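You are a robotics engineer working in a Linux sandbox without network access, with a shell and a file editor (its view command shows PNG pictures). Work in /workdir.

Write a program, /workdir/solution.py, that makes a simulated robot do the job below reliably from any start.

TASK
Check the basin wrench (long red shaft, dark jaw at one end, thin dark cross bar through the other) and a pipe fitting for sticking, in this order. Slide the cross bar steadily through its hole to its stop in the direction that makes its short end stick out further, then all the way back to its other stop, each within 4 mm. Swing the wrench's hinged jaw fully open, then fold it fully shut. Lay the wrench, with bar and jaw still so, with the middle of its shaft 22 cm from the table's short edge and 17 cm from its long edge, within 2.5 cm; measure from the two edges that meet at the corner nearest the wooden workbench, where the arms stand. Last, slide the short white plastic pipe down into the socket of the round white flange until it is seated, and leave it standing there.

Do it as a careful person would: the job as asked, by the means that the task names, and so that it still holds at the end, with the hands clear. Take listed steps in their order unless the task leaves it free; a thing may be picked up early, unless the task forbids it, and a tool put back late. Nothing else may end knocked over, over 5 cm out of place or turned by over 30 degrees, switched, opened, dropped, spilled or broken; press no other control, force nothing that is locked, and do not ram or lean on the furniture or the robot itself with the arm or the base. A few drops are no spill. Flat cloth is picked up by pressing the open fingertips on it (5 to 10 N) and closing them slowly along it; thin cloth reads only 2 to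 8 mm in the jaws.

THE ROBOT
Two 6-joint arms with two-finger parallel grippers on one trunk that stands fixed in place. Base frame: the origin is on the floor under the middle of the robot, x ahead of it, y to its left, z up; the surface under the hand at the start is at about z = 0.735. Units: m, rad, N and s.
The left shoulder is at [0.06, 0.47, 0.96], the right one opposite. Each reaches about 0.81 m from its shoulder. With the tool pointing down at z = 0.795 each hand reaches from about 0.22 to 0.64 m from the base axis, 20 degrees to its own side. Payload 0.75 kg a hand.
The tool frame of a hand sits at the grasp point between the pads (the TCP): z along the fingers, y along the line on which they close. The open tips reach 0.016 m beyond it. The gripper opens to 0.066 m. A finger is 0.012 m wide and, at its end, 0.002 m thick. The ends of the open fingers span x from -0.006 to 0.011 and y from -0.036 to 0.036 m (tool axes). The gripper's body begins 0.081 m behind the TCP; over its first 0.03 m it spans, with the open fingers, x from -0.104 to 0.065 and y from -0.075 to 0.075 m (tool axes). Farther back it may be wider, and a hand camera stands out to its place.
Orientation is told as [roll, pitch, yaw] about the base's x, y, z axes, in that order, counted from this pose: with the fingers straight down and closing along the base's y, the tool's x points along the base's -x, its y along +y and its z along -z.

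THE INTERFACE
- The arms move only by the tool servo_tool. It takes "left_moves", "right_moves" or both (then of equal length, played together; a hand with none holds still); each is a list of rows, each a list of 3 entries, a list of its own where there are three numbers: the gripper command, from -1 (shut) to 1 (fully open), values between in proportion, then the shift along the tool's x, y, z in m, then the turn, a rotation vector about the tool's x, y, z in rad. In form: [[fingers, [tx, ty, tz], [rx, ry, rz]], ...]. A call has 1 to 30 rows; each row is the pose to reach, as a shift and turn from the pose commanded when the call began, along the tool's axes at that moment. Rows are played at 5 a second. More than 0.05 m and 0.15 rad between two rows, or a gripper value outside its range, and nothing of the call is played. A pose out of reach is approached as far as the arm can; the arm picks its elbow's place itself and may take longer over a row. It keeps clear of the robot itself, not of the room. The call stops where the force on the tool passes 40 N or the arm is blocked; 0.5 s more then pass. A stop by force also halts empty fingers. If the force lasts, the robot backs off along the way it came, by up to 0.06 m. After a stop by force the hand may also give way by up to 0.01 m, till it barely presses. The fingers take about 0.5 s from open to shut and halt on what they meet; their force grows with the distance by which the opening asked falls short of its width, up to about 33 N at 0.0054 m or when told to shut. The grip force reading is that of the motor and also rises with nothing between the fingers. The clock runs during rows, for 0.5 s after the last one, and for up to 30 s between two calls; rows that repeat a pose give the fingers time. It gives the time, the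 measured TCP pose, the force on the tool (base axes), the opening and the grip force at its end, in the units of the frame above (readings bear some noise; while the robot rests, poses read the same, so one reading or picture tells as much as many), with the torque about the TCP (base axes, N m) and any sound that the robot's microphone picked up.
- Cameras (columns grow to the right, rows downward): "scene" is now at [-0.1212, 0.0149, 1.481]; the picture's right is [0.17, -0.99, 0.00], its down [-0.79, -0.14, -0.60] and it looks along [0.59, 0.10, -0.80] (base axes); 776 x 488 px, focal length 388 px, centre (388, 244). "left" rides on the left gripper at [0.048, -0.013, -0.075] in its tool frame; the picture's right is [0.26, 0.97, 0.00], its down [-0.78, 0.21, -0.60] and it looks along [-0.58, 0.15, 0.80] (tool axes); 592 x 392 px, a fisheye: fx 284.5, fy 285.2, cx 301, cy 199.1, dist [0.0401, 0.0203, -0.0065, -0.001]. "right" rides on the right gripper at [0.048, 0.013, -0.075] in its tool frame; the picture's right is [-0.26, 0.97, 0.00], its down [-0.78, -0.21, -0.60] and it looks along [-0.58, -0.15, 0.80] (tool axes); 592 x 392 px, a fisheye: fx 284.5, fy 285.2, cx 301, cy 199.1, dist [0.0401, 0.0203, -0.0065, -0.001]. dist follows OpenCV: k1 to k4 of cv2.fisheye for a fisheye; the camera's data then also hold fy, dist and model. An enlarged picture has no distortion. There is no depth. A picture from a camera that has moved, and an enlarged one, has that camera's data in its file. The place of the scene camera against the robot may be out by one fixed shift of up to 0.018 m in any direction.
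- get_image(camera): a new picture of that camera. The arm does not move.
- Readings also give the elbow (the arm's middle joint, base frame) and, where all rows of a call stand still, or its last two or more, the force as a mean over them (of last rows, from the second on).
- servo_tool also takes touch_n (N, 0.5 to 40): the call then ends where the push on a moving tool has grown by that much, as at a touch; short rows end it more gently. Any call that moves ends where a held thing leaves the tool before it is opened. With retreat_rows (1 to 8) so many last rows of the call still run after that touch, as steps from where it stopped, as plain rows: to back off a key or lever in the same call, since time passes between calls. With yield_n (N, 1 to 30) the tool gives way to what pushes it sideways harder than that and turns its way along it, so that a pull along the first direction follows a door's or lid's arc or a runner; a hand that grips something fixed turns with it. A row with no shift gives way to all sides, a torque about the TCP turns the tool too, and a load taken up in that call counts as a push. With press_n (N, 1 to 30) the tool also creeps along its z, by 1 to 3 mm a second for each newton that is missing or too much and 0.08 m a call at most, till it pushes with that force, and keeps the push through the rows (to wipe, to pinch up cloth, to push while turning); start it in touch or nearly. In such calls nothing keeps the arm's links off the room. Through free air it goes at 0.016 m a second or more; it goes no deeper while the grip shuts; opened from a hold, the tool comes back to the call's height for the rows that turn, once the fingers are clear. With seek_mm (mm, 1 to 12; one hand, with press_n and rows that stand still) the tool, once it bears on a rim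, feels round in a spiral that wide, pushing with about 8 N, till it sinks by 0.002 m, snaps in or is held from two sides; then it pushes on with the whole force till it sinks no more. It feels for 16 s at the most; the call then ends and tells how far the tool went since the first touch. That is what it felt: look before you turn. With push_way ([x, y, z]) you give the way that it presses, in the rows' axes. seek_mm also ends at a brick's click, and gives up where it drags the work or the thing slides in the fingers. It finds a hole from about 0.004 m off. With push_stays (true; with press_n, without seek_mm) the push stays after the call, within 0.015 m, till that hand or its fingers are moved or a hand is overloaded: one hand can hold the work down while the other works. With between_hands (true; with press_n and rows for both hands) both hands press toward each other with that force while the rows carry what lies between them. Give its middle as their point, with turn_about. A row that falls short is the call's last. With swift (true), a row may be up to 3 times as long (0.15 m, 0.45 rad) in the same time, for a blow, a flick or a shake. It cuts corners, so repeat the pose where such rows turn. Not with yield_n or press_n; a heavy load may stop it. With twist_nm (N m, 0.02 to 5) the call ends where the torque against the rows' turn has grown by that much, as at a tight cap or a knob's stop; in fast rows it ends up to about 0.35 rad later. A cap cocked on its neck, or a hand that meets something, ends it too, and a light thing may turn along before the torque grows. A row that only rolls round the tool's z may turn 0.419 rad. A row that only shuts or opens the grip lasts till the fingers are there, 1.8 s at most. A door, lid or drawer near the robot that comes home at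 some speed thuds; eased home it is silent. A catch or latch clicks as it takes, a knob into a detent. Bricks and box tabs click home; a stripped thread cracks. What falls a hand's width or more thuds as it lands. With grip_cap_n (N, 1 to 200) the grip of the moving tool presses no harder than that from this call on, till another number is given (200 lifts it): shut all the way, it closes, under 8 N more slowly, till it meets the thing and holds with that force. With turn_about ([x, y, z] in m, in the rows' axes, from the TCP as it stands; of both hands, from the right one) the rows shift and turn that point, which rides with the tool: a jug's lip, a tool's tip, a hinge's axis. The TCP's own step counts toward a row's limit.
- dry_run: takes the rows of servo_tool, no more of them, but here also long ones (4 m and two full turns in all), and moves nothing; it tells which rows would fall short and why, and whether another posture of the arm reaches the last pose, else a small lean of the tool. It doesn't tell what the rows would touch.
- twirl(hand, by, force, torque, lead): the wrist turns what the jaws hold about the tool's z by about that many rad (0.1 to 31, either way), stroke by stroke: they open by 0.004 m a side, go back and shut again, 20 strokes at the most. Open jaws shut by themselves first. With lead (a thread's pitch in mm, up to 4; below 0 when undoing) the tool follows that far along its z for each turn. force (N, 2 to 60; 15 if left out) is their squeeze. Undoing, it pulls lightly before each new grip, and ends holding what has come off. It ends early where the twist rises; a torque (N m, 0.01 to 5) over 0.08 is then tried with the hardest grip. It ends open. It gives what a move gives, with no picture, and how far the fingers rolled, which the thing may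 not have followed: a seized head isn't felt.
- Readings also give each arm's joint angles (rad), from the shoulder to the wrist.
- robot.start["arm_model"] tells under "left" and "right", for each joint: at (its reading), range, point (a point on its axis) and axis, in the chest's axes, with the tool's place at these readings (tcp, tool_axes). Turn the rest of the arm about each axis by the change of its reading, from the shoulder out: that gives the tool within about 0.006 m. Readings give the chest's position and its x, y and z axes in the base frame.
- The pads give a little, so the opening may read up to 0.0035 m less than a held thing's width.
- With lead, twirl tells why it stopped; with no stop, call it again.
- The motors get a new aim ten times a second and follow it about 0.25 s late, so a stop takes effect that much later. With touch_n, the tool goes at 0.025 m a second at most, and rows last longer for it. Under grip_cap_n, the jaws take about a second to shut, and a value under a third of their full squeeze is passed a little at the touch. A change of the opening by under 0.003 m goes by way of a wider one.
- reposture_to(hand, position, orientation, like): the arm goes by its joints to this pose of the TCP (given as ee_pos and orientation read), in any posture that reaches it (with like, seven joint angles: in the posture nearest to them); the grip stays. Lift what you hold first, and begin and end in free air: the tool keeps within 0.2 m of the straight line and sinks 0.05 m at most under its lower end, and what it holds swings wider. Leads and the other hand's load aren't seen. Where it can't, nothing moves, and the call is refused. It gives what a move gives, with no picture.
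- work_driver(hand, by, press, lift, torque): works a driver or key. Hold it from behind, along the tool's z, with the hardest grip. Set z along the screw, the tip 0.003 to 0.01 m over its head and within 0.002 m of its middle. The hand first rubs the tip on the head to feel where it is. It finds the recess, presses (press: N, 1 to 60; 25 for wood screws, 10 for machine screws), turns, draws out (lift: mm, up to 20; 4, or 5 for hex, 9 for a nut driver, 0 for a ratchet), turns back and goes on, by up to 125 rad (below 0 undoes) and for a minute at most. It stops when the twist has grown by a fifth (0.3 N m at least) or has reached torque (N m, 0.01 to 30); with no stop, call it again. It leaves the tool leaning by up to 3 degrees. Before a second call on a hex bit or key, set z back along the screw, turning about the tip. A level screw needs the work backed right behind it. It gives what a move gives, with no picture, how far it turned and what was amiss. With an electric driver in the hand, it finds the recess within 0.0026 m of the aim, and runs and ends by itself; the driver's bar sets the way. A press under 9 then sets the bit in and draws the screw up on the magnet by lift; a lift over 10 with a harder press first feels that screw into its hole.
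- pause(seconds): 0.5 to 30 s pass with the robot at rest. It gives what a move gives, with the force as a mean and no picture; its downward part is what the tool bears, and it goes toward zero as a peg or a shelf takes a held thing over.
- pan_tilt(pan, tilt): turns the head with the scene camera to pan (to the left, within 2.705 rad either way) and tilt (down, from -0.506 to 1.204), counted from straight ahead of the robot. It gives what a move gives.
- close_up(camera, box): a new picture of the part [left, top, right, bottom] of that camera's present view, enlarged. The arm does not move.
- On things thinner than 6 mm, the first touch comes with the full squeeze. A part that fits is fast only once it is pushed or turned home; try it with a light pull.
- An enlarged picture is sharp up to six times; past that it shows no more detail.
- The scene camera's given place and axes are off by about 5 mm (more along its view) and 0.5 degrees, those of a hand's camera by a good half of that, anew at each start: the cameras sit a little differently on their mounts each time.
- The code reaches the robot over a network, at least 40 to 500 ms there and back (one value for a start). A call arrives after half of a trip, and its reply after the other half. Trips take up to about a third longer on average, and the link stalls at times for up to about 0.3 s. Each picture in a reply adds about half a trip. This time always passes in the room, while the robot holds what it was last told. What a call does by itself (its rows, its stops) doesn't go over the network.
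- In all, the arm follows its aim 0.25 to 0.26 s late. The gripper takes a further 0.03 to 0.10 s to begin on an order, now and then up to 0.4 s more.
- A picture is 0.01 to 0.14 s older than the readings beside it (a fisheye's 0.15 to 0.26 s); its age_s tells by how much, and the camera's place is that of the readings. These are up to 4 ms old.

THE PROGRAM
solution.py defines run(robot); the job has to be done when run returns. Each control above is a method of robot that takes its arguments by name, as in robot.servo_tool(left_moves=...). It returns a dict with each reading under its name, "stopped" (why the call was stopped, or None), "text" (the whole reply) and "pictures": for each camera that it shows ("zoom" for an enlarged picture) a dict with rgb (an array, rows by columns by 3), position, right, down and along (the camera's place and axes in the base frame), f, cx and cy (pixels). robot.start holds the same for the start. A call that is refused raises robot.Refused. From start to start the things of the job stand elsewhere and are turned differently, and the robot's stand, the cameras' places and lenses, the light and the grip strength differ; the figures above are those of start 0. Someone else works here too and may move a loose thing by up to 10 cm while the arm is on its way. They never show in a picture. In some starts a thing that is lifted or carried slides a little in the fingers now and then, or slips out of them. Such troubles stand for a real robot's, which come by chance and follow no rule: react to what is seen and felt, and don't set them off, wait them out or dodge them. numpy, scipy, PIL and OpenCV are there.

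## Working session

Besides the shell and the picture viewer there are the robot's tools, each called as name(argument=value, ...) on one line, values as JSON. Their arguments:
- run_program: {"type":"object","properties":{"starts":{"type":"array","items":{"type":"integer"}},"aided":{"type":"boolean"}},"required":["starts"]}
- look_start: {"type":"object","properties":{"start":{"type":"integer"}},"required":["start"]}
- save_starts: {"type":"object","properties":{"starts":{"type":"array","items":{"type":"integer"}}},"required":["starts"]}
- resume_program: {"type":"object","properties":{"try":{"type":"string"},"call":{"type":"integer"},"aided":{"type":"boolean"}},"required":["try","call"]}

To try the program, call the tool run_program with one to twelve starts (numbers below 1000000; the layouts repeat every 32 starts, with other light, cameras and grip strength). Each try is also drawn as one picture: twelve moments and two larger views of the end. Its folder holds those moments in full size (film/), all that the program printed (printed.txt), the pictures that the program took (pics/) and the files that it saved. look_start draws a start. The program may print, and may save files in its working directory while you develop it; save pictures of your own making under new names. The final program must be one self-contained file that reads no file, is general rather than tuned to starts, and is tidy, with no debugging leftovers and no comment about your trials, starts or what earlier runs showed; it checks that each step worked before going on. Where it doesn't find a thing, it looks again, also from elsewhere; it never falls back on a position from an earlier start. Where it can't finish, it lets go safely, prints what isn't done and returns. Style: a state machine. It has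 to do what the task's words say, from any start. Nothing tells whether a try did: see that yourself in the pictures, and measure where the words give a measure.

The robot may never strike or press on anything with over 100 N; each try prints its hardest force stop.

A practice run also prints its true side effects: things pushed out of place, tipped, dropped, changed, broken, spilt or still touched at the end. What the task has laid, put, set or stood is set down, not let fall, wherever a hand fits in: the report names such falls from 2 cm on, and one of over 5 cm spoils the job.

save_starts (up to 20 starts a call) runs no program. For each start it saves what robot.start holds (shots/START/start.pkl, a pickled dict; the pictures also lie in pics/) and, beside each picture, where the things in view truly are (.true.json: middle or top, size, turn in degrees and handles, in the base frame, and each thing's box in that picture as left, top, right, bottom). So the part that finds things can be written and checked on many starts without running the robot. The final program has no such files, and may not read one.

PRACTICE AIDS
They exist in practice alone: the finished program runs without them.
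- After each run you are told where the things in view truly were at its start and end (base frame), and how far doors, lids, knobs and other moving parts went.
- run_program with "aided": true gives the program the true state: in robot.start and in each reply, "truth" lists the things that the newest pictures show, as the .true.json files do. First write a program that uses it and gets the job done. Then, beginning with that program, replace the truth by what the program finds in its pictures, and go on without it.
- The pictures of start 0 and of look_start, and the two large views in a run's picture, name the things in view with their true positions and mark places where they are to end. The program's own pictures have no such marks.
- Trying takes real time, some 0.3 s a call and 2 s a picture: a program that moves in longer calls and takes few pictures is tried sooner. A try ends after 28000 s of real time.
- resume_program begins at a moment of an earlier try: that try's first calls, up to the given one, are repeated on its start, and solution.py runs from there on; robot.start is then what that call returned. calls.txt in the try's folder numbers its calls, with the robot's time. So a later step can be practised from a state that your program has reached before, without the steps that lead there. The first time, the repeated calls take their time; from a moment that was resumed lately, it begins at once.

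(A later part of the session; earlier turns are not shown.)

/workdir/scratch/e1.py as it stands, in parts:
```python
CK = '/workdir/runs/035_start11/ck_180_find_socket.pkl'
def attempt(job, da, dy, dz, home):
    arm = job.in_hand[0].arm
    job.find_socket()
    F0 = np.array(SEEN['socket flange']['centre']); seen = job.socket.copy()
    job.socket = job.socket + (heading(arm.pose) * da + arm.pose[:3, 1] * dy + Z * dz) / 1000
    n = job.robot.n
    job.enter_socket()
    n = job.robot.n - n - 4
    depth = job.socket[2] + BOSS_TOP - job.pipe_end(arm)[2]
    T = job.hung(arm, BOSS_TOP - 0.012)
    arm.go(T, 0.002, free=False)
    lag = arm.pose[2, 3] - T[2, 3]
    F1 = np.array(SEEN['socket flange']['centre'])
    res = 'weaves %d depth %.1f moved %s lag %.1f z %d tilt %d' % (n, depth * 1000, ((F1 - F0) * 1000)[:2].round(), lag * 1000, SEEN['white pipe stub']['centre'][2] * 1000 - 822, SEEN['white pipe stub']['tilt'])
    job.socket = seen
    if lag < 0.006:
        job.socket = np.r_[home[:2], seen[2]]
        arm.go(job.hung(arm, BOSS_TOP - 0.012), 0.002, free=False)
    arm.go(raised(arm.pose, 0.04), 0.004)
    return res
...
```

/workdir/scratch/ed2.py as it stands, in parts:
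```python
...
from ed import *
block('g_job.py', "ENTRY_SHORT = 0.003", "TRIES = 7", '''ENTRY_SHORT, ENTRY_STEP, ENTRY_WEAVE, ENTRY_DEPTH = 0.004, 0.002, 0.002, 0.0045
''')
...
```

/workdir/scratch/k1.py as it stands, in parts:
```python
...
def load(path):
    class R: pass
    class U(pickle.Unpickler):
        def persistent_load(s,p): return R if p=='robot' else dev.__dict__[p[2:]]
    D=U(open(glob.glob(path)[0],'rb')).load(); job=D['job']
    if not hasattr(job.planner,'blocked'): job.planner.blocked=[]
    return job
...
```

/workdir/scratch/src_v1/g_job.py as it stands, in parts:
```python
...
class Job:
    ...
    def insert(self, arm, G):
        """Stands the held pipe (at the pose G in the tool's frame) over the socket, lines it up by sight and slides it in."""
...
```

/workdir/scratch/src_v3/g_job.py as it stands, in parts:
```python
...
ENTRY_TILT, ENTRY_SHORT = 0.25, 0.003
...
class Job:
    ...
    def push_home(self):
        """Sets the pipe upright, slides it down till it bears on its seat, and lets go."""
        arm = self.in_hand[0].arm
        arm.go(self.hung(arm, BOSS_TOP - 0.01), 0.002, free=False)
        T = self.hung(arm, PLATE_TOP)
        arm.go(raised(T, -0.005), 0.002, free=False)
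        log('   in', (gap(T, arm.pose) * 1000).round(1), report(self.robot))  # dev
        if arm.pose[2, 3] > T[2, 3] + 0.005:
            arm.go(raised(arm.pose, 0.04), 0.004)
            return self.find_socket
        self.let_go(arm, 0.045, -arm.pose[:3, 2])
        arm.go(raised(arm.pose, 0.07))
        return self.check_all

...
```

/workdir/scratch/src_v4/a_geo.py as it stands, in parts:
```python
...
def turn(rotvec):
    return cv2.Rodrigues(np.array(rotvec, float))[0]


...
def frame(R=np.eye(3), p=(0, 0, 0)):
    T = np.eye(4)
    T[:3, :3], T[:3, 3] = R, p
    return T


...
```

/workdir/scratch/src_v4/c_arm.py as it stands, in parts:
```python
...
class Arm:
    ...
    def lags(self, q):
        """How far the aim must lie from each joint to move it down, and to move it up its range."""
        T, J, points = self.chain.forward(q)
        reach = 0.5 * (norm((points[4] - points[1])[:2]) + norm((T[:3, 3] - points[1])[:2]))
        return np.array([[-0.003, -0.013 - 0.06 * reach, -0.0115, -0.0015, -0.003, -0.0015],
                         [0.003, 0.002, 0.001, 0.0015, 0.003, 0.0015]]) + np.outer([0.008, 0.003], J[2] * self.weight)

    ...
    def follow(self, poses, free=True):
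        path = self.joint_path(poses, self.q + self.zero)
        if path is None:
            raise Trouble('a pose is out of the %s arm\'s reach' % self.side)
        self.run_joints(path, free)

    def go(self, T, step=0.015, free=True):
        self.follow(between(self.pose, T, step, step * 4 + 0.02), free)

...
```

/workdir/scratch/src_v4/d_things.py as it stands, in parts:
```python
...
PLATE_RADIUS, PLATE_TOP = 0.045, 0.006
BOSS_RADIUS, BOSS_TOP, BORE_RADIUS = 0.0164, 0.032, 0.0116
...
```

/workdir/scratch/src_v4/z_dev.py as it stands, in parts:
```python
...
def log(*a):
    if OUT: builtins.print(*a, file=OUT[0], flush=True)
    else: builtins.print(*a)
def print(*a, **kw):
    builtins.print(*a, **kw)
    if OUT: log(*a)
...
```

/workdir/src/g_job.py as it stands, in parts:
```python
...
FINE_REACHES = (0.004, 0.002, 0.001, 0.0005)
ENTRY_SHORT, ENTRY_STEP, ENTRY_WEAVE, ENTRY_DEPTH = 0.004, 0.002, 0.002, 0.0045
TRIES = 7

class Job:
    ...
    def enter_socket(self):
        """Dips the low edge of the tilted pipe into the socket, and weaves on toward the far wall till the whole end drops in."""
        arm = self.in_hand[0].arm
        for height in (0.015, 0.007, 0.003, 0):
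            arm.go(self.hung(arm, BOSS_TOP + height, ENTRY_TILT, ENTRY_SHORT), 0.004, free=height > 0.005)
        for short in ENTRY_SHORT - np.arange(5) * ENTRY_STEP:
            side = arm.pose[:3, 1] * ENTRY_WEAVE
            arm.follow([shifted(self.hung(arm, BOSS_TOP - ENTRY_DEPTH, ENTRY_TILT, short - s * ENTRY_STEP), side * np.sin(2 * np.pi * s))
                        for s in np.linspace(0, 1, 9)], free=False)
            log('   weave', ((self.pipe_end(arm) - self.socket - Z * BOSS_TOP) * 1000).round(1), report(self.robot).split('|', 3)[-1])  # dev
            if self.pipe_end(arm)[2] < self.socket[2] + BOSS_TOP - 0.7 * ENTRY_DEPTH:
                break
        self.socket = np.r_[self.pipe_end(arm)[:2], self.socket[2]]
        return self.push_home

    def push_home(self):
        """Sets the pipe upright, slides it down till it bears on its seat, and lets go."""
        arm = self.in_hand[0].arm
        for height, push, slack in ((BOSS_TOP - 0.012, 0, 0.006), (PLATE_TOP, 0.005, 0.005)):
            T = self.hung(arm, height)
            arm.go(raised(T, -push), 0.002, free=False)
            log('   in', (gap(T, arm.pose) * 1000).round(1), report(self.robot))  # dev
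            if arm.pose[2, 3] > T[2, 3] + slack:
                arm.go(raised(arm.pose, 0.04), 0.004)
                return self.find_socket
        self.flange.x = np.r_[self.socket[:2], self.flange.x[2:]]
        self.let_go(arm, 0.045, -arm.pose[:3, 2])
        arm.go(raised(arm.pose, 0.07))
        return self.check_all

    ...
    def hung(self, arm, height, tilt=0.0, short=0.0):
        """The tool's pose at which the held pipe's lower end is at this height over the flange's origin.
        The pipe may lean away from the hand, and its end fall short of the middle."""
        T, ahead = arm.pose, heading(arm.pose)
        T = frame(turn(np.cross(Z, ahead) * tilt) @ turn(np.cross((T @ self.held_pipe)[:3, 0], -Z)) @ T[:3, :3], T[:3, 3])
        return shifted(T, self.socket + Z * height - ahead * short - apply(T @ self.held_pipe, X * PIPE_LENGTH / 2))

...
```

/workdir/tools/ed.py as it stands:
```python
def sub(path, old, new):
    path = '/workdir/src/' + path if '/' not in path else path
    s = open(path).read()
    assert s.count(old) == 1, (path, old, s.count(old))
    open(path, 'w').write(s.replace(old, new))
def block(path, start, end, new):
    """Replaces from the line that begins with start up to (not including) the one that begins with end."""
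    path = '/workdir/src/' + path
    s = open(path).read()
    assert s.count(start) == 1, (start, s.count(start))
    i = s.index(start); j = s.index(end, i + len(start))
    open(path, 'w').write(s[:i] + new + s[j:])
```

resume_program(try="035_start11", call=180, aided=true)

```text
start 11: the program ran to its end; ended at 774 s after 159 calls; force stops 0; side effects: pvc stub is still touched; picture: runs/037_start11/film.png
truly, at the start (base frame, m): wrench cross bar middle [0.235, 0.009, 0.744], slid to 0.008 (shut 0.0, open 0.03); wrench jaw middle [0.454, 0.176, 0.746], turned to 0.2 degrees (shut 0.0, open 60.0); basin wrench middle [0.346, 0.08, 0.745], turned 46.0 degrees; white pipe stub middle [0.348, -0.066, 0.746], turned -176.0 degrees; socket flange middle [0.47, 0.016, 0.751], turned 144.0 degrees; bagged supply tube middle [0.379, 0.251, 0.745], turned 43.0 degrees; rubber eraser block middle [0.552, -0.177, 0.747], turned 35.0 degrees; brad box middle [0.604, 0.317, 0.746], turned 108.0 degrees; square key middle [0.58, -0.175, 0.742], turned -56.0 degrees; rubber stopper middle [0.574, -0.202, 0.746], turned 45.0 degrees; dark nut middle [0.588, -0.166, 0.741], turned 45.0 degrees; carpenter pencil middle [0.604, -0.139, 0.741], turned 27.0 degrees; brass slug middle [0.6, -0.157, 0.741], turned 45.0 degrees; steel coupler middle [0.604, -0.177, 0.744], turned 45.0 degrees; rubber washer middle [0.623, -0.156, 0.74], turned 45.0 degrees; large roller wheel middle [0.537, 0.104, 0.747], turned to 0.7 degrees (shut 0.0, open 360.0)
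truly, at the end (base frame, m): wrench cross bar middle [0.307, -0.031, 0.744], slid to 0.0 (shut 0.0, open 0.03); wrench jaw middle [0.518, 0.147, 0.746], turned to -0.0 degrees (shut 0.0, open 60.0); basin wrench middle [0.417, 0.044, 0.745], turned 51.0 degrees; white pipe stub middle [0.504, 0.04, 0.869], turned -131.0 degrees; socket flange middle [0.504, 0.035, 0.751], turned 153.0 degrees; large roller wheel middle [0.537, 0.104, 0.747], turned to 0.7 degrees (shut 0.0, open 360.0); midget wrench pouch middle [0.622, 0.021, 0.738], turned 44.0 degrees; spline roller middle [0.625, 0.099, 0.747], turned -3.0 degrees; amber screwdriver middle [0.638, -0.074, 0.751], turned -134.0 degrees; carpenter pencil middle [0.604, -0.139, 0.741], turned 27.0 degrees; half-inch wrench middle [0.689, -0.042, 0.741], turned 45.0 degrees; large screwdriver middle [0.639, 0.158, 0.748], turned 153.0 degrees; rubber eraser block middle [0.552, -0.177, 0.747], turned 35.0 degrees; thin wrench middle [0.695, -0.052, 0.745], turned 41.0 degrees; brass slug middle [0.6, -0.157, 0.741], turned 45.0 degrees; dark nut middle [0.588, -0.166, 0.741], turned 45.0 degrees
truly, parts that move: wrench cross bar slides from 0 (shut) to 30 (open) mm: 8 at the start, 0 to 8 on the way, 0 at the end; wrench jaw turns from 0 (shut) to 60 (open) degrees: 0.2 at the start, -0 to 0.2 on the way, -0 at the end; large roller wheel turns from 0 (shut) to 360 (open) degrees: 0.7 at the start, 0.7 to 0.7 on the way, 0.7 at the end; small roller wheel turns from 0 (shut) to 360 (open) degrees: 0.4 at the start, 0.4 to 0.4 on the way, 0.4 at the end
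(0, 0, 0) weaves 5 depth 0.3 moved [6. 3.] lag 0.3 z -12 tilt 90
(0, 0, 0) weaves 5 depth -0.7 moved [10.  8.] lag 13.0 z 0 tilt 91
(0, 2, 0) weaves 5 depth 0.9 moved [7. 3.] lag 6.9 z -7 tilt 91
(0, -2, 0) weaves 5 depth -1.2 moved [7. 7.] lag 6.6 z -7 tilt 91
(3, 0, 0) weaves 5 depth 4.0 moved [9. 6.] lag 4.9 z -8 tilt 90
(-4, 0, 0) weaves 5 depth -1.6 moved [5. 4.] lag 13.0 z 0 tilt 91
(0, 0, 2) weaves 5 depth -0.9 moved [5. 4.] lag 11.3 z 0 tilt 91
(0, 0, -2) weaves 5 depth -0.7 moved [6. 4.] lag 1.7 z -14 tilt 90
(2, 1.5, 1) weaves 5 depth -0.9 moved [9. 2.] lag 12.2 z 0 tilt 91
(-3, -1.5, -1) weaves 5 depth -0.6 moved [7. 7.] lag 14.1 z 0 tilt 92
(2, -1.5, -1) weaves 5 depth -0.4 moved [11.  9.] lag 6.9 z -8 tilt 91
(-3, 1.5, 1) weaves 5 depth 0.1 moved [3. 1.] lag 11.4 z 0 tilt 92
```

```bash
cd /workdir; cat runs/037_start11/out.txt | tr -s ' ' | cut -c1-150 | head -48; sed -n 1,14p runs/037_start11/trace.txt | cut -c1-220
```

```text
 pipe [ 1.4 -0.1 1.8 0. 0.9] 0.96 1.0
 socket [-0.3 0.1 -0.8] [0.84, 0.82]
 off [20.2 6.7 21.1] P 492,20,842 y-134 t91 | F 472,14,751 y145 t0
 weave [-2.5 -0.4 -0.8] P 483,17,819 y18 t76 | F 471,13,751 y145 t0
 weave [ 0.4 0.6 -0.3] P 486,18,819 y19 t76 | F 473,14,751 y145 t0
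 weave [ 1.7 0.8 -0.1] P 487,18,819 y19 t76 | F 475,14,751 y146 t0
 weave [ 3.9 0.9 -1.9] P 489,19,818 y20 t76 | F 477,14,751 y147 t0
 weave [ 6.2 2.2 -0.3] P 492,20,819 y19 t76 | F 479,16,751 y148 t0
(0, 0, 0) weaves 5 depth 0.3 moved [6. 3.] lag 0.3 z -12 tilt 90
 pipe [-0.1 -0. 0.1 0. 2.3] 0.99 0.99
 socket [ 0.5 2.1 -0.4] [0.85, 0.87]
 off [18.8 4.2 14.8] P 493,20,836 y-135 t90 | F 473,15,751 y148 t0
 weave [-1. 0.6 0.5] P 485,20,820 y18 t76 | F 472,16,751 y148 t0
 weave [ 0.3 1. -1. ] P 486,21,818 y20 t76 | F 474,17,751 y149 t0
 weave [ 2.3 2.8 -0.5] P 488,22,819 y18 t76 | F 476,18,751 y149 t0
 weave [ 3.9 3. -1.2] P 490,23,818 y20 t76 | F 478,18,751 y150 t0
 weave [6.6 4.2 0.7] P 492,24,820 y19 t76 | F 480,19,751 y150 t0
(0, 0, 0) weaves 5 depth -0.7 moved [10. 8.] lag 13.0 z 0 tilt 91
 pipe [ 0.2 -0.2 -0.3 0. -0.7] 0.99 0.99
 socket [ 9.4 6.9 -0.6] [0.84, 0.91]
 off [10.9 0.4 16.7] P 493,22,837 y64 t90 | F 483,23,751 y150 t0
 weave [-1.4 0.4 -0.6] P 494,25,818 y20 t76 | F 482,21,751 y150 t0
 weave [ 0.3 1.4 -0.3] P 496,26,818 y21 t76 | F 484,22,751 y151 t0
 weave [ 3.8 1.7 -0.2] P 499,26,818 y20 t76 | F 487,22,751 y151 t0
 weave [4.8 2.4 0.8] P 500,27,819 y21 t76 | F 488,23,751 y151 t0
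 weave [ 5.6 3.1 -0.9] P 502,28,817 y21 t76 | F 489,24,751 y151 t0
(0, 2, 0) weaves 5 depth 0.9 moved [7. 3.] lag 6.9 z -7 tilt 91
 pipe [ 0.1 -0.3 -0.1 0. 1.1] 0.99 0.99
 socket [7.1 3.2 0.4] [0.85, 0.86]
 off [13.6 3.1 14.3] P 503,28,835 y133 t90 | F 490,26,751 y151 t0
 weave [-0.3 0.4 0.9] P 501,32,820 y21 t76 | F 489,28,751 y151 t0
 weave [0.7 1.7 0.1] P 502,33,819 y21 t76 | F 490,29,751 y151 t0
 weave [2.5 2.7 0.9] P 504,34,820 y21 t76 | F 491,30,751 y151 t0
 weave [4.7 3. 0.6] P 506,34,820 y21 t76 | F 493,30,751 y151 t0
 weave [7.3 3.2 1.2] P 509,35,820 y21 t76 | F 496,31,751 y151 t0
(0, -2, 0) weaves 5 depth -1.2 moved [7. 7.] lag 6.6 z -7 tilt 91
 pipe [ 0.1 -0.3 -0.1 0. -0.6] 0.99 0.99
 socket [ 7.9 7.7 -0.2] [0.74, 0.92]
 off [11.8 -1.1 15.5] P 510,32,837 y105 t90 | F 497,33,751 y151 t0
 weave [-2. -0.2 -2. ] P 511,38,817 y21 t76 | F 499,34,751 y151 t0
 weave [-0.3 -0.2 -1.8] P 513,39,817 y22 t76 | F 500,34,751 y151 t0
 weave [ 1.8 1.8 -1.7] P 515,40,817 y20 t76 | F 502,36,751 y151 t0
 weave [ 4. 3.1 -1.3] P 517,41,818 y21 t76 | F 505,37,751 y151 t0
 weave [ 5.2 2.6 -4. ] P 518,41,815 y21 t75 | F 506,36,751 y151 t0
(3, 0, 0) weaves 5 depth 4.0 moved [9. 6.] lag 4.9 z -8 tilt 90
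 pipe [-0. -0.4 -0. 0. -0.4] 0.98 0.98
 socket [0.7 2.5 0.1] [0.84, 0.83]
 off [18.7 4.8 14.7] P 492,20,836 y65 t90 | F 473,16,751 y152 t0
181 servo_tool {} t=414.1 right p=[0.4857, 0.0185, 0.8636] o=[0.018, 1.035, -2.786] F=[-2.8, -2.3, -8.6] T=[-0.04, -0.11, -0.06] w=0.0197 g=32.9 
182 close_up {'camera': 'right', 'box': [120, 0, 480, 340]} t=None 1.22 times; it has an f, cx and cy of its own
183 servo_tool {} t=417.6 right p=[0.4801, 0.0158, 0.8525] o=[0.024, 0.768, -2.787] F=[-13.4, -19.8, 2.0] T=[0.26, -0.11, 0.32] w=0.0197 g=32.8 
184 servo_tool {} t=418.9 right p=[0.4809, 0.0157, 0.8474] o=[0.024, 0.772, -2.789] F=[2.9, 5.7, 5.1] T=[-0.32, 0.14, -0.3] w=0.0197 g=32.9 
185 servo_tool {} t=420.1 right p=[0.4793, 0.0158, 0.8434] o=[0.016, 0.775, -2.794] F=[3.7, 5.8, 4.8] T=[-0.27, 0.11, -0.34] w=0.0197 g=33.5 
186 servo_tool {} t=421.4 right p=[0.4787, 0.0165, 0.8417] o=[0.026, 0.777, -2.78] F=[-8.2, -14.4, 4.1] T=[-0.04, -0.04, 0.0] w=0.0197 g=33.3 
187 servo_tool {} t=424.1 right p=[0.4812, 0.0168, 0.8403] o=[0.014, 0.777, -2.784] F=[11.4, 19.1, -6.2] T=[-0.31, 0.13, -0.33] w=0.0197 g=33.0 
188 servo_tool {} t=426.8 right p=[0.4837, 0.0178, 0.8409] o=[0.018, 0.782, -2.782] F=[12.6, 21.9, -6.6] T=[-0.26, 0.11, -0.31] w=0.0197 g=33.3 
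189 servo_tool {} t=429.6 right p=[0.485, 0.0179, 0.8411] o=[0.016, 0.782, -2.786] F=[13.9, 21.4, -7.4] T=[-0.27, 0.12, -0.29] w=0.0197 g=33.0 
190 servo_tool {} t=432.3 right p=[0.4874, 0.0184, 0.8392] o=[0.021, 0.777, -2.778] F=[10.1, 16.5, -7.1] T=[-0.24, 0.1, -0.25] w=0.0197 g=33.3 
191 servo_tool {} t=435.1 right p=[0.4896, 0.0193, 0.8408] o=[0.014, 0.78, -2.78] F=[13.1, 22.0, -6.5] T=[-0.31, 0.09, -0.22] w=0.0197 g=33.1 
192 servo_tool {} t=438.2 right p=[0.471, 0.0162, 0.831] o=[0.02, 1.031, -2.772] F=[3.4, 4.1, 3.6] T=[0.21, 0.33, 0.27] w=0.0197 g=32.9 
193 servo_tool {} t=439.9 right p=[0.4657, 0.0136, 0.8358] o=[0.007, 1.038, -2.782] F=[10.7, 17.4, -9.8] T=[0.06, 0.17, 0.05] w=0.0197 g=33.2 
194 servo_tool {} t=443.0 right p=[0.4652, 0.0136, 0.8798] o=[-0.004, 1.049, -2.791] F=[10.4, 16.2, -9.4] T=[0.13, 0.14, 0.35] w=0.0197 g=33.1 
```

```bash
cd /workdir; cat > scratch/i4.py <<'EOF'
import sys; sys.path.insert(0,'tools')
from dev import *
R=pickle.load(open('runs/%s/log.pkl'%sys.argv[1],'rb'))
M=[r for r in R if r['kind']=='move']
for r in M[int(sys.argv[2]):int(sys.argv[3])]:
    print(r['free'],len(r['aims']),'way',r['way'].astype(int),'want dq',((r['path'][-1]-r['q0'])*1000).round(),'miss',((r['q']-r['path'][-1])*1000).round(),'aim-q',((r['aims'][-1]-r['q'])*1000).round(), 'flips', (np.abs(np.diff(np.vstack([r['aim0'],r['aims']]),axis=0))[:,1]>0.015).sum())
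print(np.degrees(r['q']).round())
EOF
python3 scratch/i4.py 037_start11 0 40
```

```text
True 1 way [-1 -1 -1  0  0 -1] want dq [-2. -5. -6. -0. -0. -3.] miss [-2. -5.  2. -4. -3.  1.] aim-q [ -1. -42. -14.   1.  -1.  -3.] flips 1
True 8 way [-1  1 -1  1  1 -1] want dq [ -29.    6. -138.  633.   54. -613.] miss [ -1.   9.  -8.  11.   5. -11.] aim-q [ -2.  -7.  -4. -10.  -2.   9.] flips 1
True 2 way [ 0  1  1 -1 -1  1] want dq [  0.   6.   8. -21. -13.  26.] miss [-1.  4. -6.  3.  5. -5.] aim-q [-2. -2.  7. -5. -8.  7.] flips 0
False 1 way [ 1  1  1 -1 -1  1] want dq [  1.   4.   6. -12.  -9.  18.] miss [ 1. -2.  7. -5. -5.  8.] aim-q [ 2.  4. -6.  4.  2. -6.] flips 0
False 1 way [ 0  1 -1 -1  0 -1] want dq [-0.  7. -6. -1.  1. -1.] miss [ 3. -4.  6. -8. -3.  2.] aim-q [  0.   6. -18.   6.   4.  -3.] flips 0
False 9 way [-1 -1  1 -1 -1 -1] want dq [ -7.  15. -11.   6.  -9.  -4.] miss [  0. -11.   8.   1.  -5.  -3.] aim-q [ -3. -38.  -7.  -2.   2.   2.] flips 3
False 9 way [-1 -1  1 -1 -1 -1] want dq [ -3.  15. -18.   7.   4. -13.] miss [ 1. -9.  5. -9.  0. 10.] aim-q [ -4. -40.  -4.   8.  -3. -11.] flips 4
False 9 way [-1 -1  1 -1 -1 -1] want dq [ -4.  14. -16.  16.   2. -17.] miss [  2. -11.   9. -12.  -0.  14.] aim-q [ -5. -37.  -8.  10.  -3. -15.] flips 4
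False 9 way [-1 -1  1 -1 -1 -1] want dq [ -4.  18. -22.  18.   5. -22.] miss [-1. -8.  7. -2. -4. -2.] aim-q [ -2. -41.  -6.   1.   1.   1.] flips 4
False 9 way [-1 -1  1 -1 -1 -1] want dq [ -3.  12. -16.  11.   1. -11.] miss [ -1. -11.   9.  -4.  -6.   3.] aim-q [ -2. -38.  -8.   3.   3.  -4.] flips 4
False 11 way [ 1  1  1 -1  1  1] want dq [  59.  -21.  238. -767.  -30.  788.] miss [ 4.  2. -5.  7.  5. -4.] aim-q [-1. -0.  6. -8. -2.  5.] flips 2
False 4 way [ 1 -1  1 -1  1  1] want dq [  5. -15.  34. -29.   4.  37.] miss [ 1. -9.  1.  1. -0.  0.] aim-q [  2. -38.   0.  -3.   3.   1.] flips 1
True 11 way [ 0 -1  1  1  1 -1] want dq [  -0.  -82.    2.  123.    3. -147.] miss [  1.  -8.   8. -21.   0.  22.] aim-q [  0. -38.  -6.  23.   3. -24.] flips 1
True 5 way [-1  1 -1  1 -1 -1] want dq [ -31.   83. -103.   52.  -22.  -82.] miss [-0.  5.  6. -7. -3. 11.] aim-q [ -3.  -3. -17.   8.  -0. -12.] flips 5
True 7 way [-1  1 -1  1  1 -1] want dq [ -27.    2. -149.  653.   63. -636.] miss [ 0.  2.  3. -7. -2.  8.] aim-q [ -3.   0. -15.   8.   5. -10.] flips 2
True 2 way [ 0  1 -1 -1 -1  1] want dq [-1. 13. -4. -4. -6.  7.] miss [-0. -0. -3.  4.  6. -7.] aim-q [-2.  2. -8. -6. -9.  9.] flips 0
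False 2 way [ 0  1  1 -1 -1  1] want dq [  0.   7.   5. -13. -11.  19.] miss [-0. -2. -0. -0.  1.  4.] aim-q [-2.  4.  1. -1. -4. -3.] flips 0
False 1 way [ 1  1 -1 -1  0  1] want dq [ 1.  8. -2. -7. -1.  6.] miss [ 1. -3.  3. -5. -2.  4.] aim-q [  2.   5. -15.   3.  -2.  -2.] flips 0
False 9 way [-1 -1  1 -1 -1 -1] want dq [ -4.  16. -11.   2.  -6.  -2.] miss [-1. -8. -2.  7. -0. -5.] aim-q [ -2. -40.   3.  -8.  -3.   4.] flips 3
False 9 way [-1 -1  1 -1 -1 -1] want dq [ -1.  14. -10.  -0.   4.  -6.] miss [ -1.  -5.  -2.   9.   0. -11.] aim-q [ -2. -43.   3. -11.  -3.  10.] flips 4
False 9 way [-1 -1  1 -1 -1 -1] want dq [-3.  9. -6. -1. -3. -1.] miss [ 0. -5. -2.  2. -2.  1.] aim-q [ -3. -43.   3.  -4.  -1.  -2.] flips 4
False 9 way [-1 -1  1 -1 -1 -1] want dq [ -2.  11. -10.   5.   5. -12.] miss [ 2. -3. -4.  0.  3. -2.] aim-q [ -5. -45.   5.  -2.  -6.   1.] flips 4
False 9 way [-1 -1  1 -1 -1 -1] want dq [-5.  8. -5.  7. -4. -8.] miss [ 1. -5. -7.  5.  4. -5.] aim-q [ -4. -44.   8.  -7.  -7.   5.] flips 4
False 12 way [ 1  1  1 -1  1  1] want dq [  59.  -23.  244. -773.  -41.  794.] miss [  2. -14. -11.   1.   0.  -6.] aim-q [ 1. 16. 12. -3.  3.  7.] flips 1
True 11 way [ 0 -1 -1  1  1 -1] want dq [  -0.  -79.   -1.  125.    6. -149.] miss [ 0. -8.  2.  3. -4. -1.] aim-q [  1. -39. -12.  -1.   7.  -0.] flips 1
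True 5 way [-1  1 -1 -1 -1 -1] want dq [-24.  65. -40.  -8. -18.  -7.] miss [-1.  3.  2. -1. -3.  0.] aim-q [ -2.  -1. -13.   1.   0.  -2.] flips 1
True 7 way [-1  1 -1  1  1 -1] want dq [ -38.   31. -198.  689.   77. -683.] miss [ 1.  5. -7.  8.  5. -4.] aim-q [-4. -3. -4. -6. -2.  2.] flips 0
True 2 way [ 0  1  1 -1 -1  1] want dq [ -1.  10.   5. -18. -12.  19.] miss [-1.  1. -3.  8.  3. -5.] aim-q [-2.  1.  4. -9. -6.  7.] flips 0
False 1 way [ 0  1  1 -1 -1  1] want dq [  1.   6.   4. -16.  -7.  17.] miss [ -3.  -2.   1.   8.  -3. -10.] aim-q [ 0.  4. -0. -9. -0. 12.] flips 0
False 1 way [ 1  1  1 -1 -1  1] want dq [  3.   7.   1. -13.  -4.  15.] miss [ 1. -3. -3. -0.  2. -5.] aim-q [ 2.  5.  4. -1. -5.  6.] flips 0
False 9 way [-1 -1  1  1 -1 -1] want dq [-4. 15. -5. -1. -9.  4.] miss [ 0. -6. -0.  1. -0. -2.] aim-q [ -3. -43.   1.   2.  -3.   2.] flips 3
False 9 way [-1 -1  1  1 -1 -1] want dq [ -3.  12. -11.   7.   2. -10.] miss [ 1. -5. -3.  3.  3. -5.] aim-q [ -4. -44.   4.  -1.  -6.   5.] flips 4
False 9 way [-1 -1  1  1 -1 -1] want dq [-4. 11. -7.  4. -2. -6.] miss [-2. -6.  0.  0. -5. -1.] aim-q [ -1. -43.   1.   2.   2.   0.] flips 4
False 9 way [-1 -1  1  1 -1 -1] want dq [  1.  13. -12.   7.   7. -11.] miss [ 0. -8. -2.  1.  3. -2.] aim-q [ -3. -41.   3.   2.  -6.   1.] flips 4
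False 9 way [-1 -1  1  1 -1 -1] want dq [ -2.  14. -10.   7.  -1.  -7.] miss [ 1. -5. -2.  4.  4. -2.] aim-q [ -4. -44.   3.  -2.  -7.   1.] flips 4
False 11 way [ 1 -1  1 -1  1  1] want dq [  56.  -36.  265. -803.  -68.  824.] miss [  0. -10.  -1.  -1.  -2.  -3.] aim-q [  3. -38.   2.  -0.   5.   4.] flips 0
True 11 way [ 0 -1 -1  1  1 -1] want dq [  -0.  -80.    1.  129.    6. -151.] miss [  2.  -8.   1. -12.   0.  14.] aim-q [  1. -40. -12.  14.   3. -15.] flips 1
True 5 way [-1  1 -1  1 -1 -1] want dq [-20.  72. -72.  30. -13. -47.] miss [-0.  6.  2. -8.  3.  8.] aim-q [ -3.  -4. -14.   9.  -6. -10.] flips 1
True 7 way [-1  1 -1  1  1 -1] want dq [ -30.   28. -200.  690.  103. -677.] miss [-2. -0.  7.  2. -5. -3.] aim-q [ -1.   2. -18.  -1.   8.   2.] flips 0
True 2 way [ 1  1 -1 -1 -1  1] want dq [  1.  14.  -6. -10.  -6.  12.] miss [  1.   1.  -6.   6.   2. -12.] aim-q [ 2.  1. -6. -7. -5. 13.] flips 0
[  56.   50.   62.  -42.   37. -119.]
```

```bash
cd /workdir; cat > scratch/ed3.py <<'EOF'
import sys; sys.path.insert(0,'tools')
from ed import *
block('g_job.py', "ENTRY_SHORT, ENTRY_STEP", "TRIES = 7", '''ENTRY_SHORT, ENTRY_STEP, ENTRY_WEAVE, ENTRY_DEPTH = 0.004, 0.002, 0.03, 0.003
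''')
block('g_job.py', "        for short in ENTRY_SHORT - np.arange(5)", "            log('   weave'", '''        for stage in range(5):
            arm.follow([self.hung(arm, BOSS_TOP - ENTRY_DEPTH - 0.0008 * s, ENTRY_TILT, ENTRY_SHORT - s * ENTRY_STEP)
                        @ frame(turn(Z * ENTRY_WEAVE * np.sin(2 * np.pi * s))) for s in stage + np.linspace(0, 1, 9)], free=False)
''')
sub('g_job.py', "BOSS_TOP - 0.7 * ENTRY_DEPTH", "BOSS_TOP - ENTRY_DEPTH")
EOF
python3 scratch/ed3.py; tools/build.sh scratch/e1.py
```

```text
(no output)
```

resume_program(try="035_start11", call=180, aided=true)

```text
start 11: the program ran to its end; ended at 677 s after 129 calls; force stops 0; side effects: pvc stub is still touched; picture: runs/038_start11/film.png
truly, at the start (base frame, m): wrench cross bar middle [0.235, 0.009, 0.744], slid to 0.008 (shut 0.0, open 0.03); wrench jaw middle [0.454, 0.176, 0.746], turned to 0.2 degrees (shut 0.0, open 60.0); basin wrench middle [0.346, 0.08, 0.745], turned 46.0 degrees; white pipe stub middle [0.348, -0.066, 0.746], turned -176.0 degrees; socket flange middle [0.47, 0.016, 0.751], turned 144.0 degrees; bagged supply tube middle [0.379, 0.251, 0.745], turned 43.0 degrees; rubber eraser block middle [0.552, -0.177, 0.747], turned 35.0 degrees; brad box middle [0.604, 0.317, 0.746], turned 108.0 degrees; square key middle [0.58, -0.175, 0.742], turned -56.0 degrees; rubber stopper middle [0.574, -0.202, 0.746], turned 45.0 degrees; dark nut middle [0.588, -0.166, 0.741], turned 45.0 degrees; carpenter pencil middle [0.604, -0.139, 0.741], turned 27.0 degrees; brass slug middle [0.6, -0.157, 0.741], turned 45.0 degrees; steel coupler middle [0.604, -0.177, 0.744], turned 45.0 degrees; rubber washer middle [0.623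, -0.156, 0.74], turned 45.0 degrees; large roller wheel middle [0.537, 0.104, 0.747], turned to 0.7 degrees (shut 0.0, open 360.0)
truly, at the end (base frame, m): wrench cross bar middle [0.307, -0.031, 0.744], slid to 0.0 (shut 0.0, open 0.03); wrench jaw middle [0.518, 0.147, 0.746], turned to -0.0 degrees (shut 0.0, open 60.0); basin wrench middle [0.417, 0.044, 0.745], turned 51.0 degrees; white pipe stub middle [0.491, 0.04, 0.863], turned -105.0 degrees; socket flange middle [0.492, 0.039, 0.751], turned 142.0 degrees; large roller wheel middle [0.537, 0.104, 0.747], turned to 0.7 degrees (shut 0.0, open 360.0); midget wrench pouch middle [0.622, 0.021, 0.738], turned 44.0 degrees; spline roller middle [0.625, 0.099, 0.747], turned -3.0 degrees; amber screwdriver middle [0.638, -0.074, 0.751], turned -134.0 degrees; carpenter pencil middle [0.604, -0.139, 0.741], turned 27.0 degrees; rubber eraser block middle [0.552, -0.177, 0.747], turned 35.0 degrees; half-inch wrench middle [0.689, -0.042, 0.741], turned 45.0 degrees; large screwdriver middle [0.639, 0.158, 0.748], turned 153.0 degrees; brass slug middle [0.6, -0.157, 0.741], turned 45.0 degrees; dark nut middle [0.588, -0.166, 0.741], turned 45.0 degrees; square key middle [0.58, -0.175, 0.742], turned -56.0 degrees
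truly, parts that move: wrench cross bar slides from 0 (shut) to 30 (open) mm: 8 at the start, 0 to 8 on the way, 0 at the end; wrench jaw turns from 0 (shut) to 60 (open) degrees: 0.2 at the start, -0 to 0.2 on the way, -0 at the end; large roller wheel turns from 0 (shut) to 360 (open) degrees: 0.7 at the start, 0.7 to 0.7 on the way, 0.7 at the end; small roller wheel turns from 0 (shut) to 360 (open) degrees: 0.4 at the start, 0.4 to 0.4 on the way, 0.4 at the end
(0, 0, 0) weaves 1 depth 4.0 moved [-2.  0.] lag 0.9 z -12 tilt 90
(0, 0, 0) weaves 1 depth 3.5 moved [0. 1.] lag 1.2 z -12 tilt 90
(0, 2, 0) weaves 1 depth 3.5 moved [-3. -1.] lag 2.0 z -11 tilt 90
(0, -2, 0) weaves 1 depth 3.4 moved [-3.  3.] lag 2.2 z -11 tilt 90
(3, 0, 0) weaves 1 depth 3.2 moved [0. 2.] lag 1.2 z -12 tilt 90
(-4, 0, 0) weaves 2 depth 3.9 moved [-4. -1.] lag -0.4 z -14 tilt 90
(0, 0, 2) weaves 1 depth 5.5 moved [-2.  1.] lag 5.1 z -6 tilt 90
(0, 0, -2) weaves 5 depth 2.4 moved [8. 6.] lag 7.5 z -8 tilt 90
(2, 1.5, 1) weaves 1 depth 4.4 moved [1. 1.] lag 7.6 z -5 tilt 90
(-3, -1.5, -1) weaves 5 depth 2.6 moved [4. 8.] lag 7.2 z -8 tilt 90
(2, -1.5, -1) weaves 5 depth 2.4 moved [8. 9.] lag 7.5 z -7 tilt 90
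(-3, 1.5, 1) weaves 2 depth 4.4 moved [-2.  1.] lag 7.4 z -5 tilt 90
```

```bash
cd /workdir; cat > scratch/i5.py <<'EOF'
import sys; sys.path.insert(0,'tools')
from dev import *
for run in sorted(glob.glob('runs/03[1258]*')):
    R=pickle.load(open(run+'/log.pkl','rb'))
    for side in ('left','right'):
        M=[r for r in R if r['kind']=='move' and r['side']==side]
        rows=[]; last=np.zeros(6)
        for r in M:
            if r['free'] and r['width']>0.028:
                miss=(r['q']-r['path'][-1])*1000
                rows.append(np.r_[miss,r['way'],last])
            last=np.where(r['way']!=0,r['way'],last)
        a=np.array(rows)
        if len(a)<25: continue
        s=run[5:]+' '+side[0]
        for j in (0,1,2):
            s+=' | q%d'%(j+1)
            for w,l in ((1,1),(1,-1),(-1,1),(-1,-1)):
                m=a[(a[:,6+j]==w)&(a[:,12+j]==l),j]
                s+=' %5.1f±%.1f'%(m.mean(),m.std()) if len(m) else '     -    '
        print(s)
EOF
python3 scratch/i5.py | cut -c1-175
```

```text
031_start2 l | q1  -2.0±3.9   0.3±1.7  -1.3±3.1  -0.7±0.4 | q2   1.7±2.2   2.9±4.1  -6.4±2.9  -4.8±2.7 | q3  -0.7±2.6  -0.6±4.3   2.5±3.3   0.8±4.4
031_start28 l | q1  -6.4±1.0  -0.1±1.6   0.5±3.6  -1.3±2.3 | q2   0.6±3.0   0.3±3.6  -3.4±5.3  -3.0±3.2 | q3  -0.8±2.4  -1.4±2.7   0.7±3.6   1.3±3.9
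031_start5 r | q1   0.7±1.1  -0.0±2.6  -0.8±2.3   0.7±7.9 | q2   1.7±2.2   2.4±7.1  -1.9±3.6  -7.1±4.9 | q3  -0.1±2.2  -1.4±4.2  -0.2±5.1   1.5±6.6
031_start7 l | q1   0.3±1.6   0.4±1.3  -1.6±1.6  -1.9±0.0 | q2   0.6±1.3   2.8±1.6  -2.2±2.1  -4.0±4.5 | q3  -0.6±2.8  -3.0±4.6   4.3±4.1  -0.2±3.4
031_start7 r | q1   0.5±1.0   0.9±1.7  -2.1±4.2  -1.7±0.0 | q2   1.1±2.5   1.1±3.5  -2.2±2.0  -1.3±1.5 | q3   0.1±1.0   1.1±3.3  -0.7±5.6  -1.2±5.7
032_start10 l | q1  -0.1±0.3  -0.7±2.2  -0.5±2.9  -2.2±4.0 | q2   1.4±3.1   2.5±6.1  -1.8±3.5  -2.4±2.0 | q3  -1.6±2.6  -3.3±4.1   5.9±4.0  -0.0±6.5
032_start10 r | q1   0.9±1.2  -1.1±2.9  -0.9±3.5  -4.1±4.5 | q2   2.4±4.9  -2.8±5.2  -1.4±3.6  -2.1±4.8 | q3  -2.6±4.7  -1.6±6.8   5.8±10.2  -1.8±6.0
032_start13 r | q1  -0.6±0.8   0.7±2.7  -1.0±5.2  -2.6±2.6 | q2   1.6±3.2   4.5±4.1  -5.0±1.9  -5.5±1.5 | q3   0.5±2.0  -1.0±5.2   2.6±6.2  -3.0±5.6
032_start16 l | q1   1.5±1.4   0.7±1.7  -3.2±4.3     -     | q2   1.1±2.4   3.2±1.7  -4.8±2.5  -5.6±4.9 | q3  -1.4±2.9  -0.7±3.6   2.3±6.0  -0.3±2.0
032_start16 r | q1     -       2.7±1.9  -2.6±4.6  -5.4±1.9 | q2   0.5±1.6   4.4±3.2  -3.2±0.7  -5.1±2.2 | q3  -1.0±2.4   2.3±4.3  -0.8±4.0  -0.0±4.4
032_start24 l | q1  -0.8±1.1   0.3±1.8  -2.3±3.6  -0.8±0.3 | q2   1.7±2.2   5.4±2.8  -7.3±3.5  -8.0±6.2 | q3  -3.1±2.6   2.1±4.6   2.2±5.3   0.3±3.3
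032_start31 l | q1   1.9±0.3  -0.1±3.8  -1.1±3.8  -0.2±0.6 | q2   1.7±2.6  -0.1±3.9  -0.9±3.0  -3.0±5.3 | q3  -0.9±3.1   0.0±3.5   3.0±6.5   1.8±7.7
032_start37 r | q1  -0.4±1.1  -0.2±2.6   0.7±3.1  -0.7±2.0 | q2   0.8±2.4   2.9±2.8  -2.7±3.2  -4.1±2.3 | q3  -0.6±1.9  -0.2±2.7  -0.3±3.0   2.5±3.9
032_start4 l | q1   0.7±1.2   1.6±1.7  -2.9±3.0  -7.9±0.0 | q2   2.1±2.6   3.0±6.0  -6.5±4.3  -7.4±7.6 | q3  -0.3±2.9  -0.3±4.1  -0.1±4.6   0.5±3.9
032_start4 r | q1  -1.1±0.0   0.7±1.2  -0.1±1.5  -4.5±4.2 | q2   1.2±2.0   2.1±2.5  -2.6±2.6  -5.1±3.4 | q3   0.7±3.3   1.1±2.6  -1.5±6.0   0.2±3.0
032_start8 r | q1   2.0±0.0   0.0±1.8  -0.5±3.8  -3.7±4.7 | q2   2.2±3.2   4.0±6.9  -7.9±0.9  -4.8±3.3 | q3  -0.1±3.5   1.6±5.0  -1.0±5.6   3.8±4.3
035_start11 l | q1  -1.2±0.9   0.5±1.6  -1.8±3.3  -0.5±0.2 | q2   2.0±2.3   3.8±4.4  -5.5±2.7  -3.7±3.0 | q3  -2.2±3.0   0.4±3.6  -0.0±4.6   2.9±3.7
035_start12 l | q1  -4.0±2.4   0.5±2.1  -1.2±2.6  -0.8±0.8 | q2   0.6±2.5   6.3±3.6  -5.5±2.5  -5.5±3.5 | q3   1.0±5.0  -2.4±4.9   0.4±3.8   1.9±5.8
035_start12 r | q1     -       1.5±3.8  -1.6±3.5  -3.2±3.1 | q2   2.0±2.5   1.3±3.6  -3.4±3.3  -2.2±1.5 | q3   0.2±5.1   0.8±3.5  -1.3±5.7  -0.2±3.1
035_start13 r | q1  -0.8±1.8   1.9±2.6  -2.6±6.1  -0.8±2.4 | q2   1.0±3.3   5.4±3.9  -5.3±4.2  -6.4±3.6 | q3  -1.4±2.0   1.9±4.8   1.1±6.0  -1.0±5.0
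035_start15 l | q1  -0.0±0.9  -0.2±2.5  -1.7±2.9   0.5±0.0 | q2   2.5±4.8   1.5±2.5  -4.6±4.2  -7.0±2.7 | q3  -1.1±2.9  -4.2±5.7   6.3±6.4   1.5±3.0
035_start15 r | q1   1.6±1.6   0.1±2.6  -2.5±3.2  -0.4±2.6 | q2   0.9±2.4   4.8±6.1  -6.1±1.9  -6.4±2.9 | q3  -0.1±7.8   2.2±4.0   0.5±4.7  -0.9±3.4
035_start17 l | q1   0.2±2.2  -0.6±2.0  -1.3±5.9  -1.7±1.9 | q2   1.5±2.3   4.1±5.8  -5.3±2.0  -4.9±1.9 | q3   3.0±2.8   2.3±2.6  -0.5±3.8  -0.0±4.8
035_start17 r | q1  -0.5±0.0  -0.2±2.5  -0.1±2.3  -2.0±3.7 | q2   0.8±2.7   6.4±2.4  -7.6±3.3  -5.8±3.3 | q3   0.7±1.0   3.4±2.7  -3.4±5.8   2.2±8.4
035_start4 l | q1   0.8±1.9   0.6±1.0  -1.1±2.6  -6.5±0.0 | q2   2.0±2.8   3.3±4.1  -3.4±3.8  -5.6±2.1 | q3   0.1±2.7   0.4±4.2  -0.7±6.4   5.2±2.6
```

```bash
cd /workdir; for r in runs/03[125]*; do awk '/^plan/{n=$2} /^   lifted/{print n, $0}' $r/out.txt | sed -e 's/\] W.*/]/' ; done | tr -s ' ' | sed -e 's/\[ */[ /' | awk '{printf "%s:%s ", substr($1,1,1), $7} END {print ""}'; for r in runs/03[125]*; do awk '/^plan/{n=$2} /^   carried/{print n, $0}' $r/out.txt | sed -e 's/\] .*/]/' ; done | tr -s ' ' | sed -e 's/\[ */[ /' | awk '{printf "%s:%s ", substr($1,1,1), $6} END {print ""}'
```

```text
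f:-0.2 b:2.7 b:2.4 b:-0.3 f:2.1 b:1. b:1.1 f:-0. b:0.7 b:12.4 b:3.4 b:-1.5 b:4.3 w:2.3 b:2. b:-0.8 w:0.4 b:4.2 w:-0.3 b:-0. f:3.7 b:0.5 b:0.1 f:0.8 b:2.3 b:1.9 
f:-1. b:-1.8 b:-0. b:0. b:-4.9 f:-1.2 b:0.2 b:-2.7 f:-0.8 b:1.1 b:-1.2 b:-1.5 b:-0.4 w:-1. b:-1.9 b:-4.8 w:-2.6 b:-1.4 w:-1.9 b:-2.4 f:-1.2 b:-4.8 b:0.1 f:-1.2 b:2.6 b:-3.5 awk: fatal: cannot open file `runs/031_start2/out.txt' for reading: No such file or directory
awk: fatal: cannot open file `runs/031_start28/out.txt' for reading: No such file or directory
awk: fatal: cannot open file `runs/031_start5/out.txt' for reading: No such file or directory
awk: fatal: cannot open file `runs/031_start7/out.txt' for reading: No such file or directory
awk: fatal: cannot open file `runs/031_start2/out.txt' for reading: No such file or directory
awk: fatal: cannot open file `runs/031_start28/out.txt' for reading: No such file or directory
awk: fatal: cannot open file `runs/031_start5/out.txt' for reading: No such file or directory
awk: fatal: cannot open file `runs/031_start7/out.txt' for reading: No such file or directory
```

```bash
cd /workdir; cat > scratch/ed4.py <<'EOF'
import sys; sys.path.insert(0,'tools')
from ed import *
sub('c_arm.py', "-0.013 - 0.06 * reach", "-0.010 - 0.06 * reach")
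sub('g_job.py', """        for height, push, slack in ((BOSS_TOP - 0.012, 0, 0.006), (PLATE_TOP, 0.005, 0.005)):
""", """        arm.go(self.hung(arm, BOSS_TOP - 0.01), 0.002, free=False)
        for height, push, slack in ((BOSS_TOP - 0.014, 0, 0.007), (PLATE_TOP, 0.005, 0.005)):
""")
sub('scratch/e1.py', """    T = job.hung(arm, BOSS_TOP - 0.012)
""", """    arm.go(job.hung(arm, BOSS_TOP - 0.01), 0.002, free=False)
    T = job.hung(arm, BOSS_TOP - 0.014)
""")
sub('scratch/e1.py', "lag < 0.006", "lag < 0.007")
sub('scratch/e1.py', "035_start11/ck_180", "035_start13/ck_180")
EOF
python3 scratch/ed4.py; tools/build.sh scratch/e1.py; ls runs/032_start24 runs/035_start12 runs/032_start4 | grep -E "find_socket|:"
```

```text
runs/032_start24:
ck_155_find_socket.pkl
ck_172_find_socket.pkl
ck_189_find_socket.pkl
ck_206_find_socket.pkl
ck_223_find_socket.pkl
ck_240_find_socket.pkl
ck_257_find_socket.pkl
runs/032_start4:
ck_213_find_socket.pkl
ck_222_find_socket.pkl
runs/035_start12:
ck_163_find_socket.pkl
ck_193_find_socket.pkl
ck_234_find_socket.pkl
ck_266_find_socket.pkl
```

resume_program(try="035_start13", call=180, aided=true)

```text
start 13: the program ran to its end; ended at 755 s after 149 calls; force stops 0; side effects: pvc stub is still touched; picture: runs/039_start13/film.png
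truly, at the start (base frame, m): wrench cross bar middle [0.231, 0.023, 0.744], slid to 0.008 (shut 0.0, open 0.03); wrench jaw middle [0.45, 0.19, 0.746], turned to 0.2 degrees (shut 0.0, open 60.0); basin wrench middle [0.342, 0.094, 0.745], turned 46.0 degrees; white pipe stub middle [0.438, -0.064, 0.746], turned -138.0 degrees; socket flange middle [0.438, 0.071, 0.751], turned 30.0 degrees; brad box middle [0.569, 0.353, 0.746], turned 108.0 degrees; bagged supply tube middle [0.344, 0.286, 0.745], turned 43.0 degrees; solder spool middle [0.645, 0.325, 0.756], turned 5.0 degrees; large roller wheel middle [0.501, 0.14, 0.747], turned to 0.7 degrees (shut 0.0, open 360.0); torpedo level middle [0.647, 0.234, 0.747], turned 136.0 degrees; spline roller middle [0.59, 0.135, 0.747], turned -3.0 degrees; square key middle [0.544, -0.14, 0.742], turned -56.0 degrees; rubber stopper middle [0.539, -0.167, 0.746], turned 45.0 degrees; bagged drain plug middle [0.73, 0.245, 0.775], turned -45.0 degrees; large screwdriver middle [0.604, 0.193, 0.748], turned 153.0 degrees; steel coupler middle [0.569, -0.141, 0.744], turned 45.0 degrees
truly, at the end (base frame, m): wrench cross bar middle [0.347, -0.057, 0.744], slid to 0.0 (shut 0.0, open 0.03); wrench jaw middle [0.376, 0.218, 0.746], turned to 0.1 degrees (shut 0.0, open 60.0); basin wrench middle [0.375, 0.074, 0.745], turned 95.0 degrees; white pipe stub middle [0.442, 0.074, 0.86], turned -86.0 degrees; socket flange middle [0.441, 0.073, 0.751], turned 27.0 degrees; large roller wheel middle [0.501, 0.14, 0.747], turned to 0.7 degrees (shut 0.0, open 360.0); midget wrench pouch middle [0.587, 0.056, 0.738], turned 44.0 degrees; spline roller middle [0.59, 0.135, 0.747], turned -3.0 degrees; amber screwdriver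 middle [0.603, -0.039, 0.751], turned -134.0 degrees; rubber eraser block middle [0.517, -0.142, 0.747], turned 35.0 degrees; square key middle [0.544, -0.14, 0.742], turned -56.0 degrees; half-inch wrench middle [0.654, -0.006, 0.741], turned 45.0 degrees; small socket middle [0.673, 0.037, 0.75], turned 45.0 degrees; large socket middle [0.601, -0.108, 0.748], turned 45.0 degrees; thin wrench middle [0.66, -0.017, 0.745], turned 41.0 degrees; large screwdriver middle [0.604, 0.193, 0.748], turned 153.0 degrees
truly, parts that move: wrench cross bar slides from 0 (shut) to 30 (open) mm: 8 at the start, -0 to 27.8 on the way, 0 at the end; wrench jaw turns from 0 (shut) to 60 (open) degrees: 0.2 at the start, -0 to 60 on the way, 0.1 at the end; large roller wheel turns from 0 (shut) to 360 (open) degrees: 0.7 at the start, 0.7 to 0.7 on the way, 0.7 at the end; left tool box latch turns from 0 (shut) to 100 (open) degrees: 84 at the start, 84 to 84 on the way, 84 at the end
(0, 0, 0) weaves 1 depth 3.2 moved [ 2. -1.] lag 3.6 z -11 tilt 90
(0, 0, 0) weaves 1 depth 4.2 moved [ 1. -2.] lag -0.3 z -16 tilt 90
(0, 2, 0) weaves 2 depth 3.3 moved [2. 1.] lag 2.2 z -13 tilt 90
(0, -2, 0) weaves 1 depth 3.2 moved [-4. -1.] lag 0.7 z -15 tilt 90
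(3, 0, 0) weaves 1 depth 4.2 moved [-1.  1.] lag -1.5 z -17 tilt 89
(-4, 0, 0) weaves 2 depth 3.8 moved [-3. -4.] lag -1.5 z -19 tilt 89
(0, 0, 2) weaves 1 depth 4.0 moved [-1. -1.] lag -0.4 z -14 tilt 89
(0, 0, -2) weaves 5 depth -3.8 moved [4. 8.] lag 0.9 z -24 tilt 88
(2, 1.5, 1) weaves 1 depth 3.9 moved [ 0. -1.] lag -1.6 z -17 tilt 88
(-3, -1.5, -1) weaves 5 depth -4.3 moved [4. 8.] lag 2.8 z -22 tilt 88
(2, -1.5, -1) weaves 5 depth -3.8 moved [ 5. 14.] lag 0.2 z -26 tilt 92
(-3, 1.5, 1) weaves 4 depth 3.7 moved [3. 4.] lag 3.9 z -10 tilt 90
```

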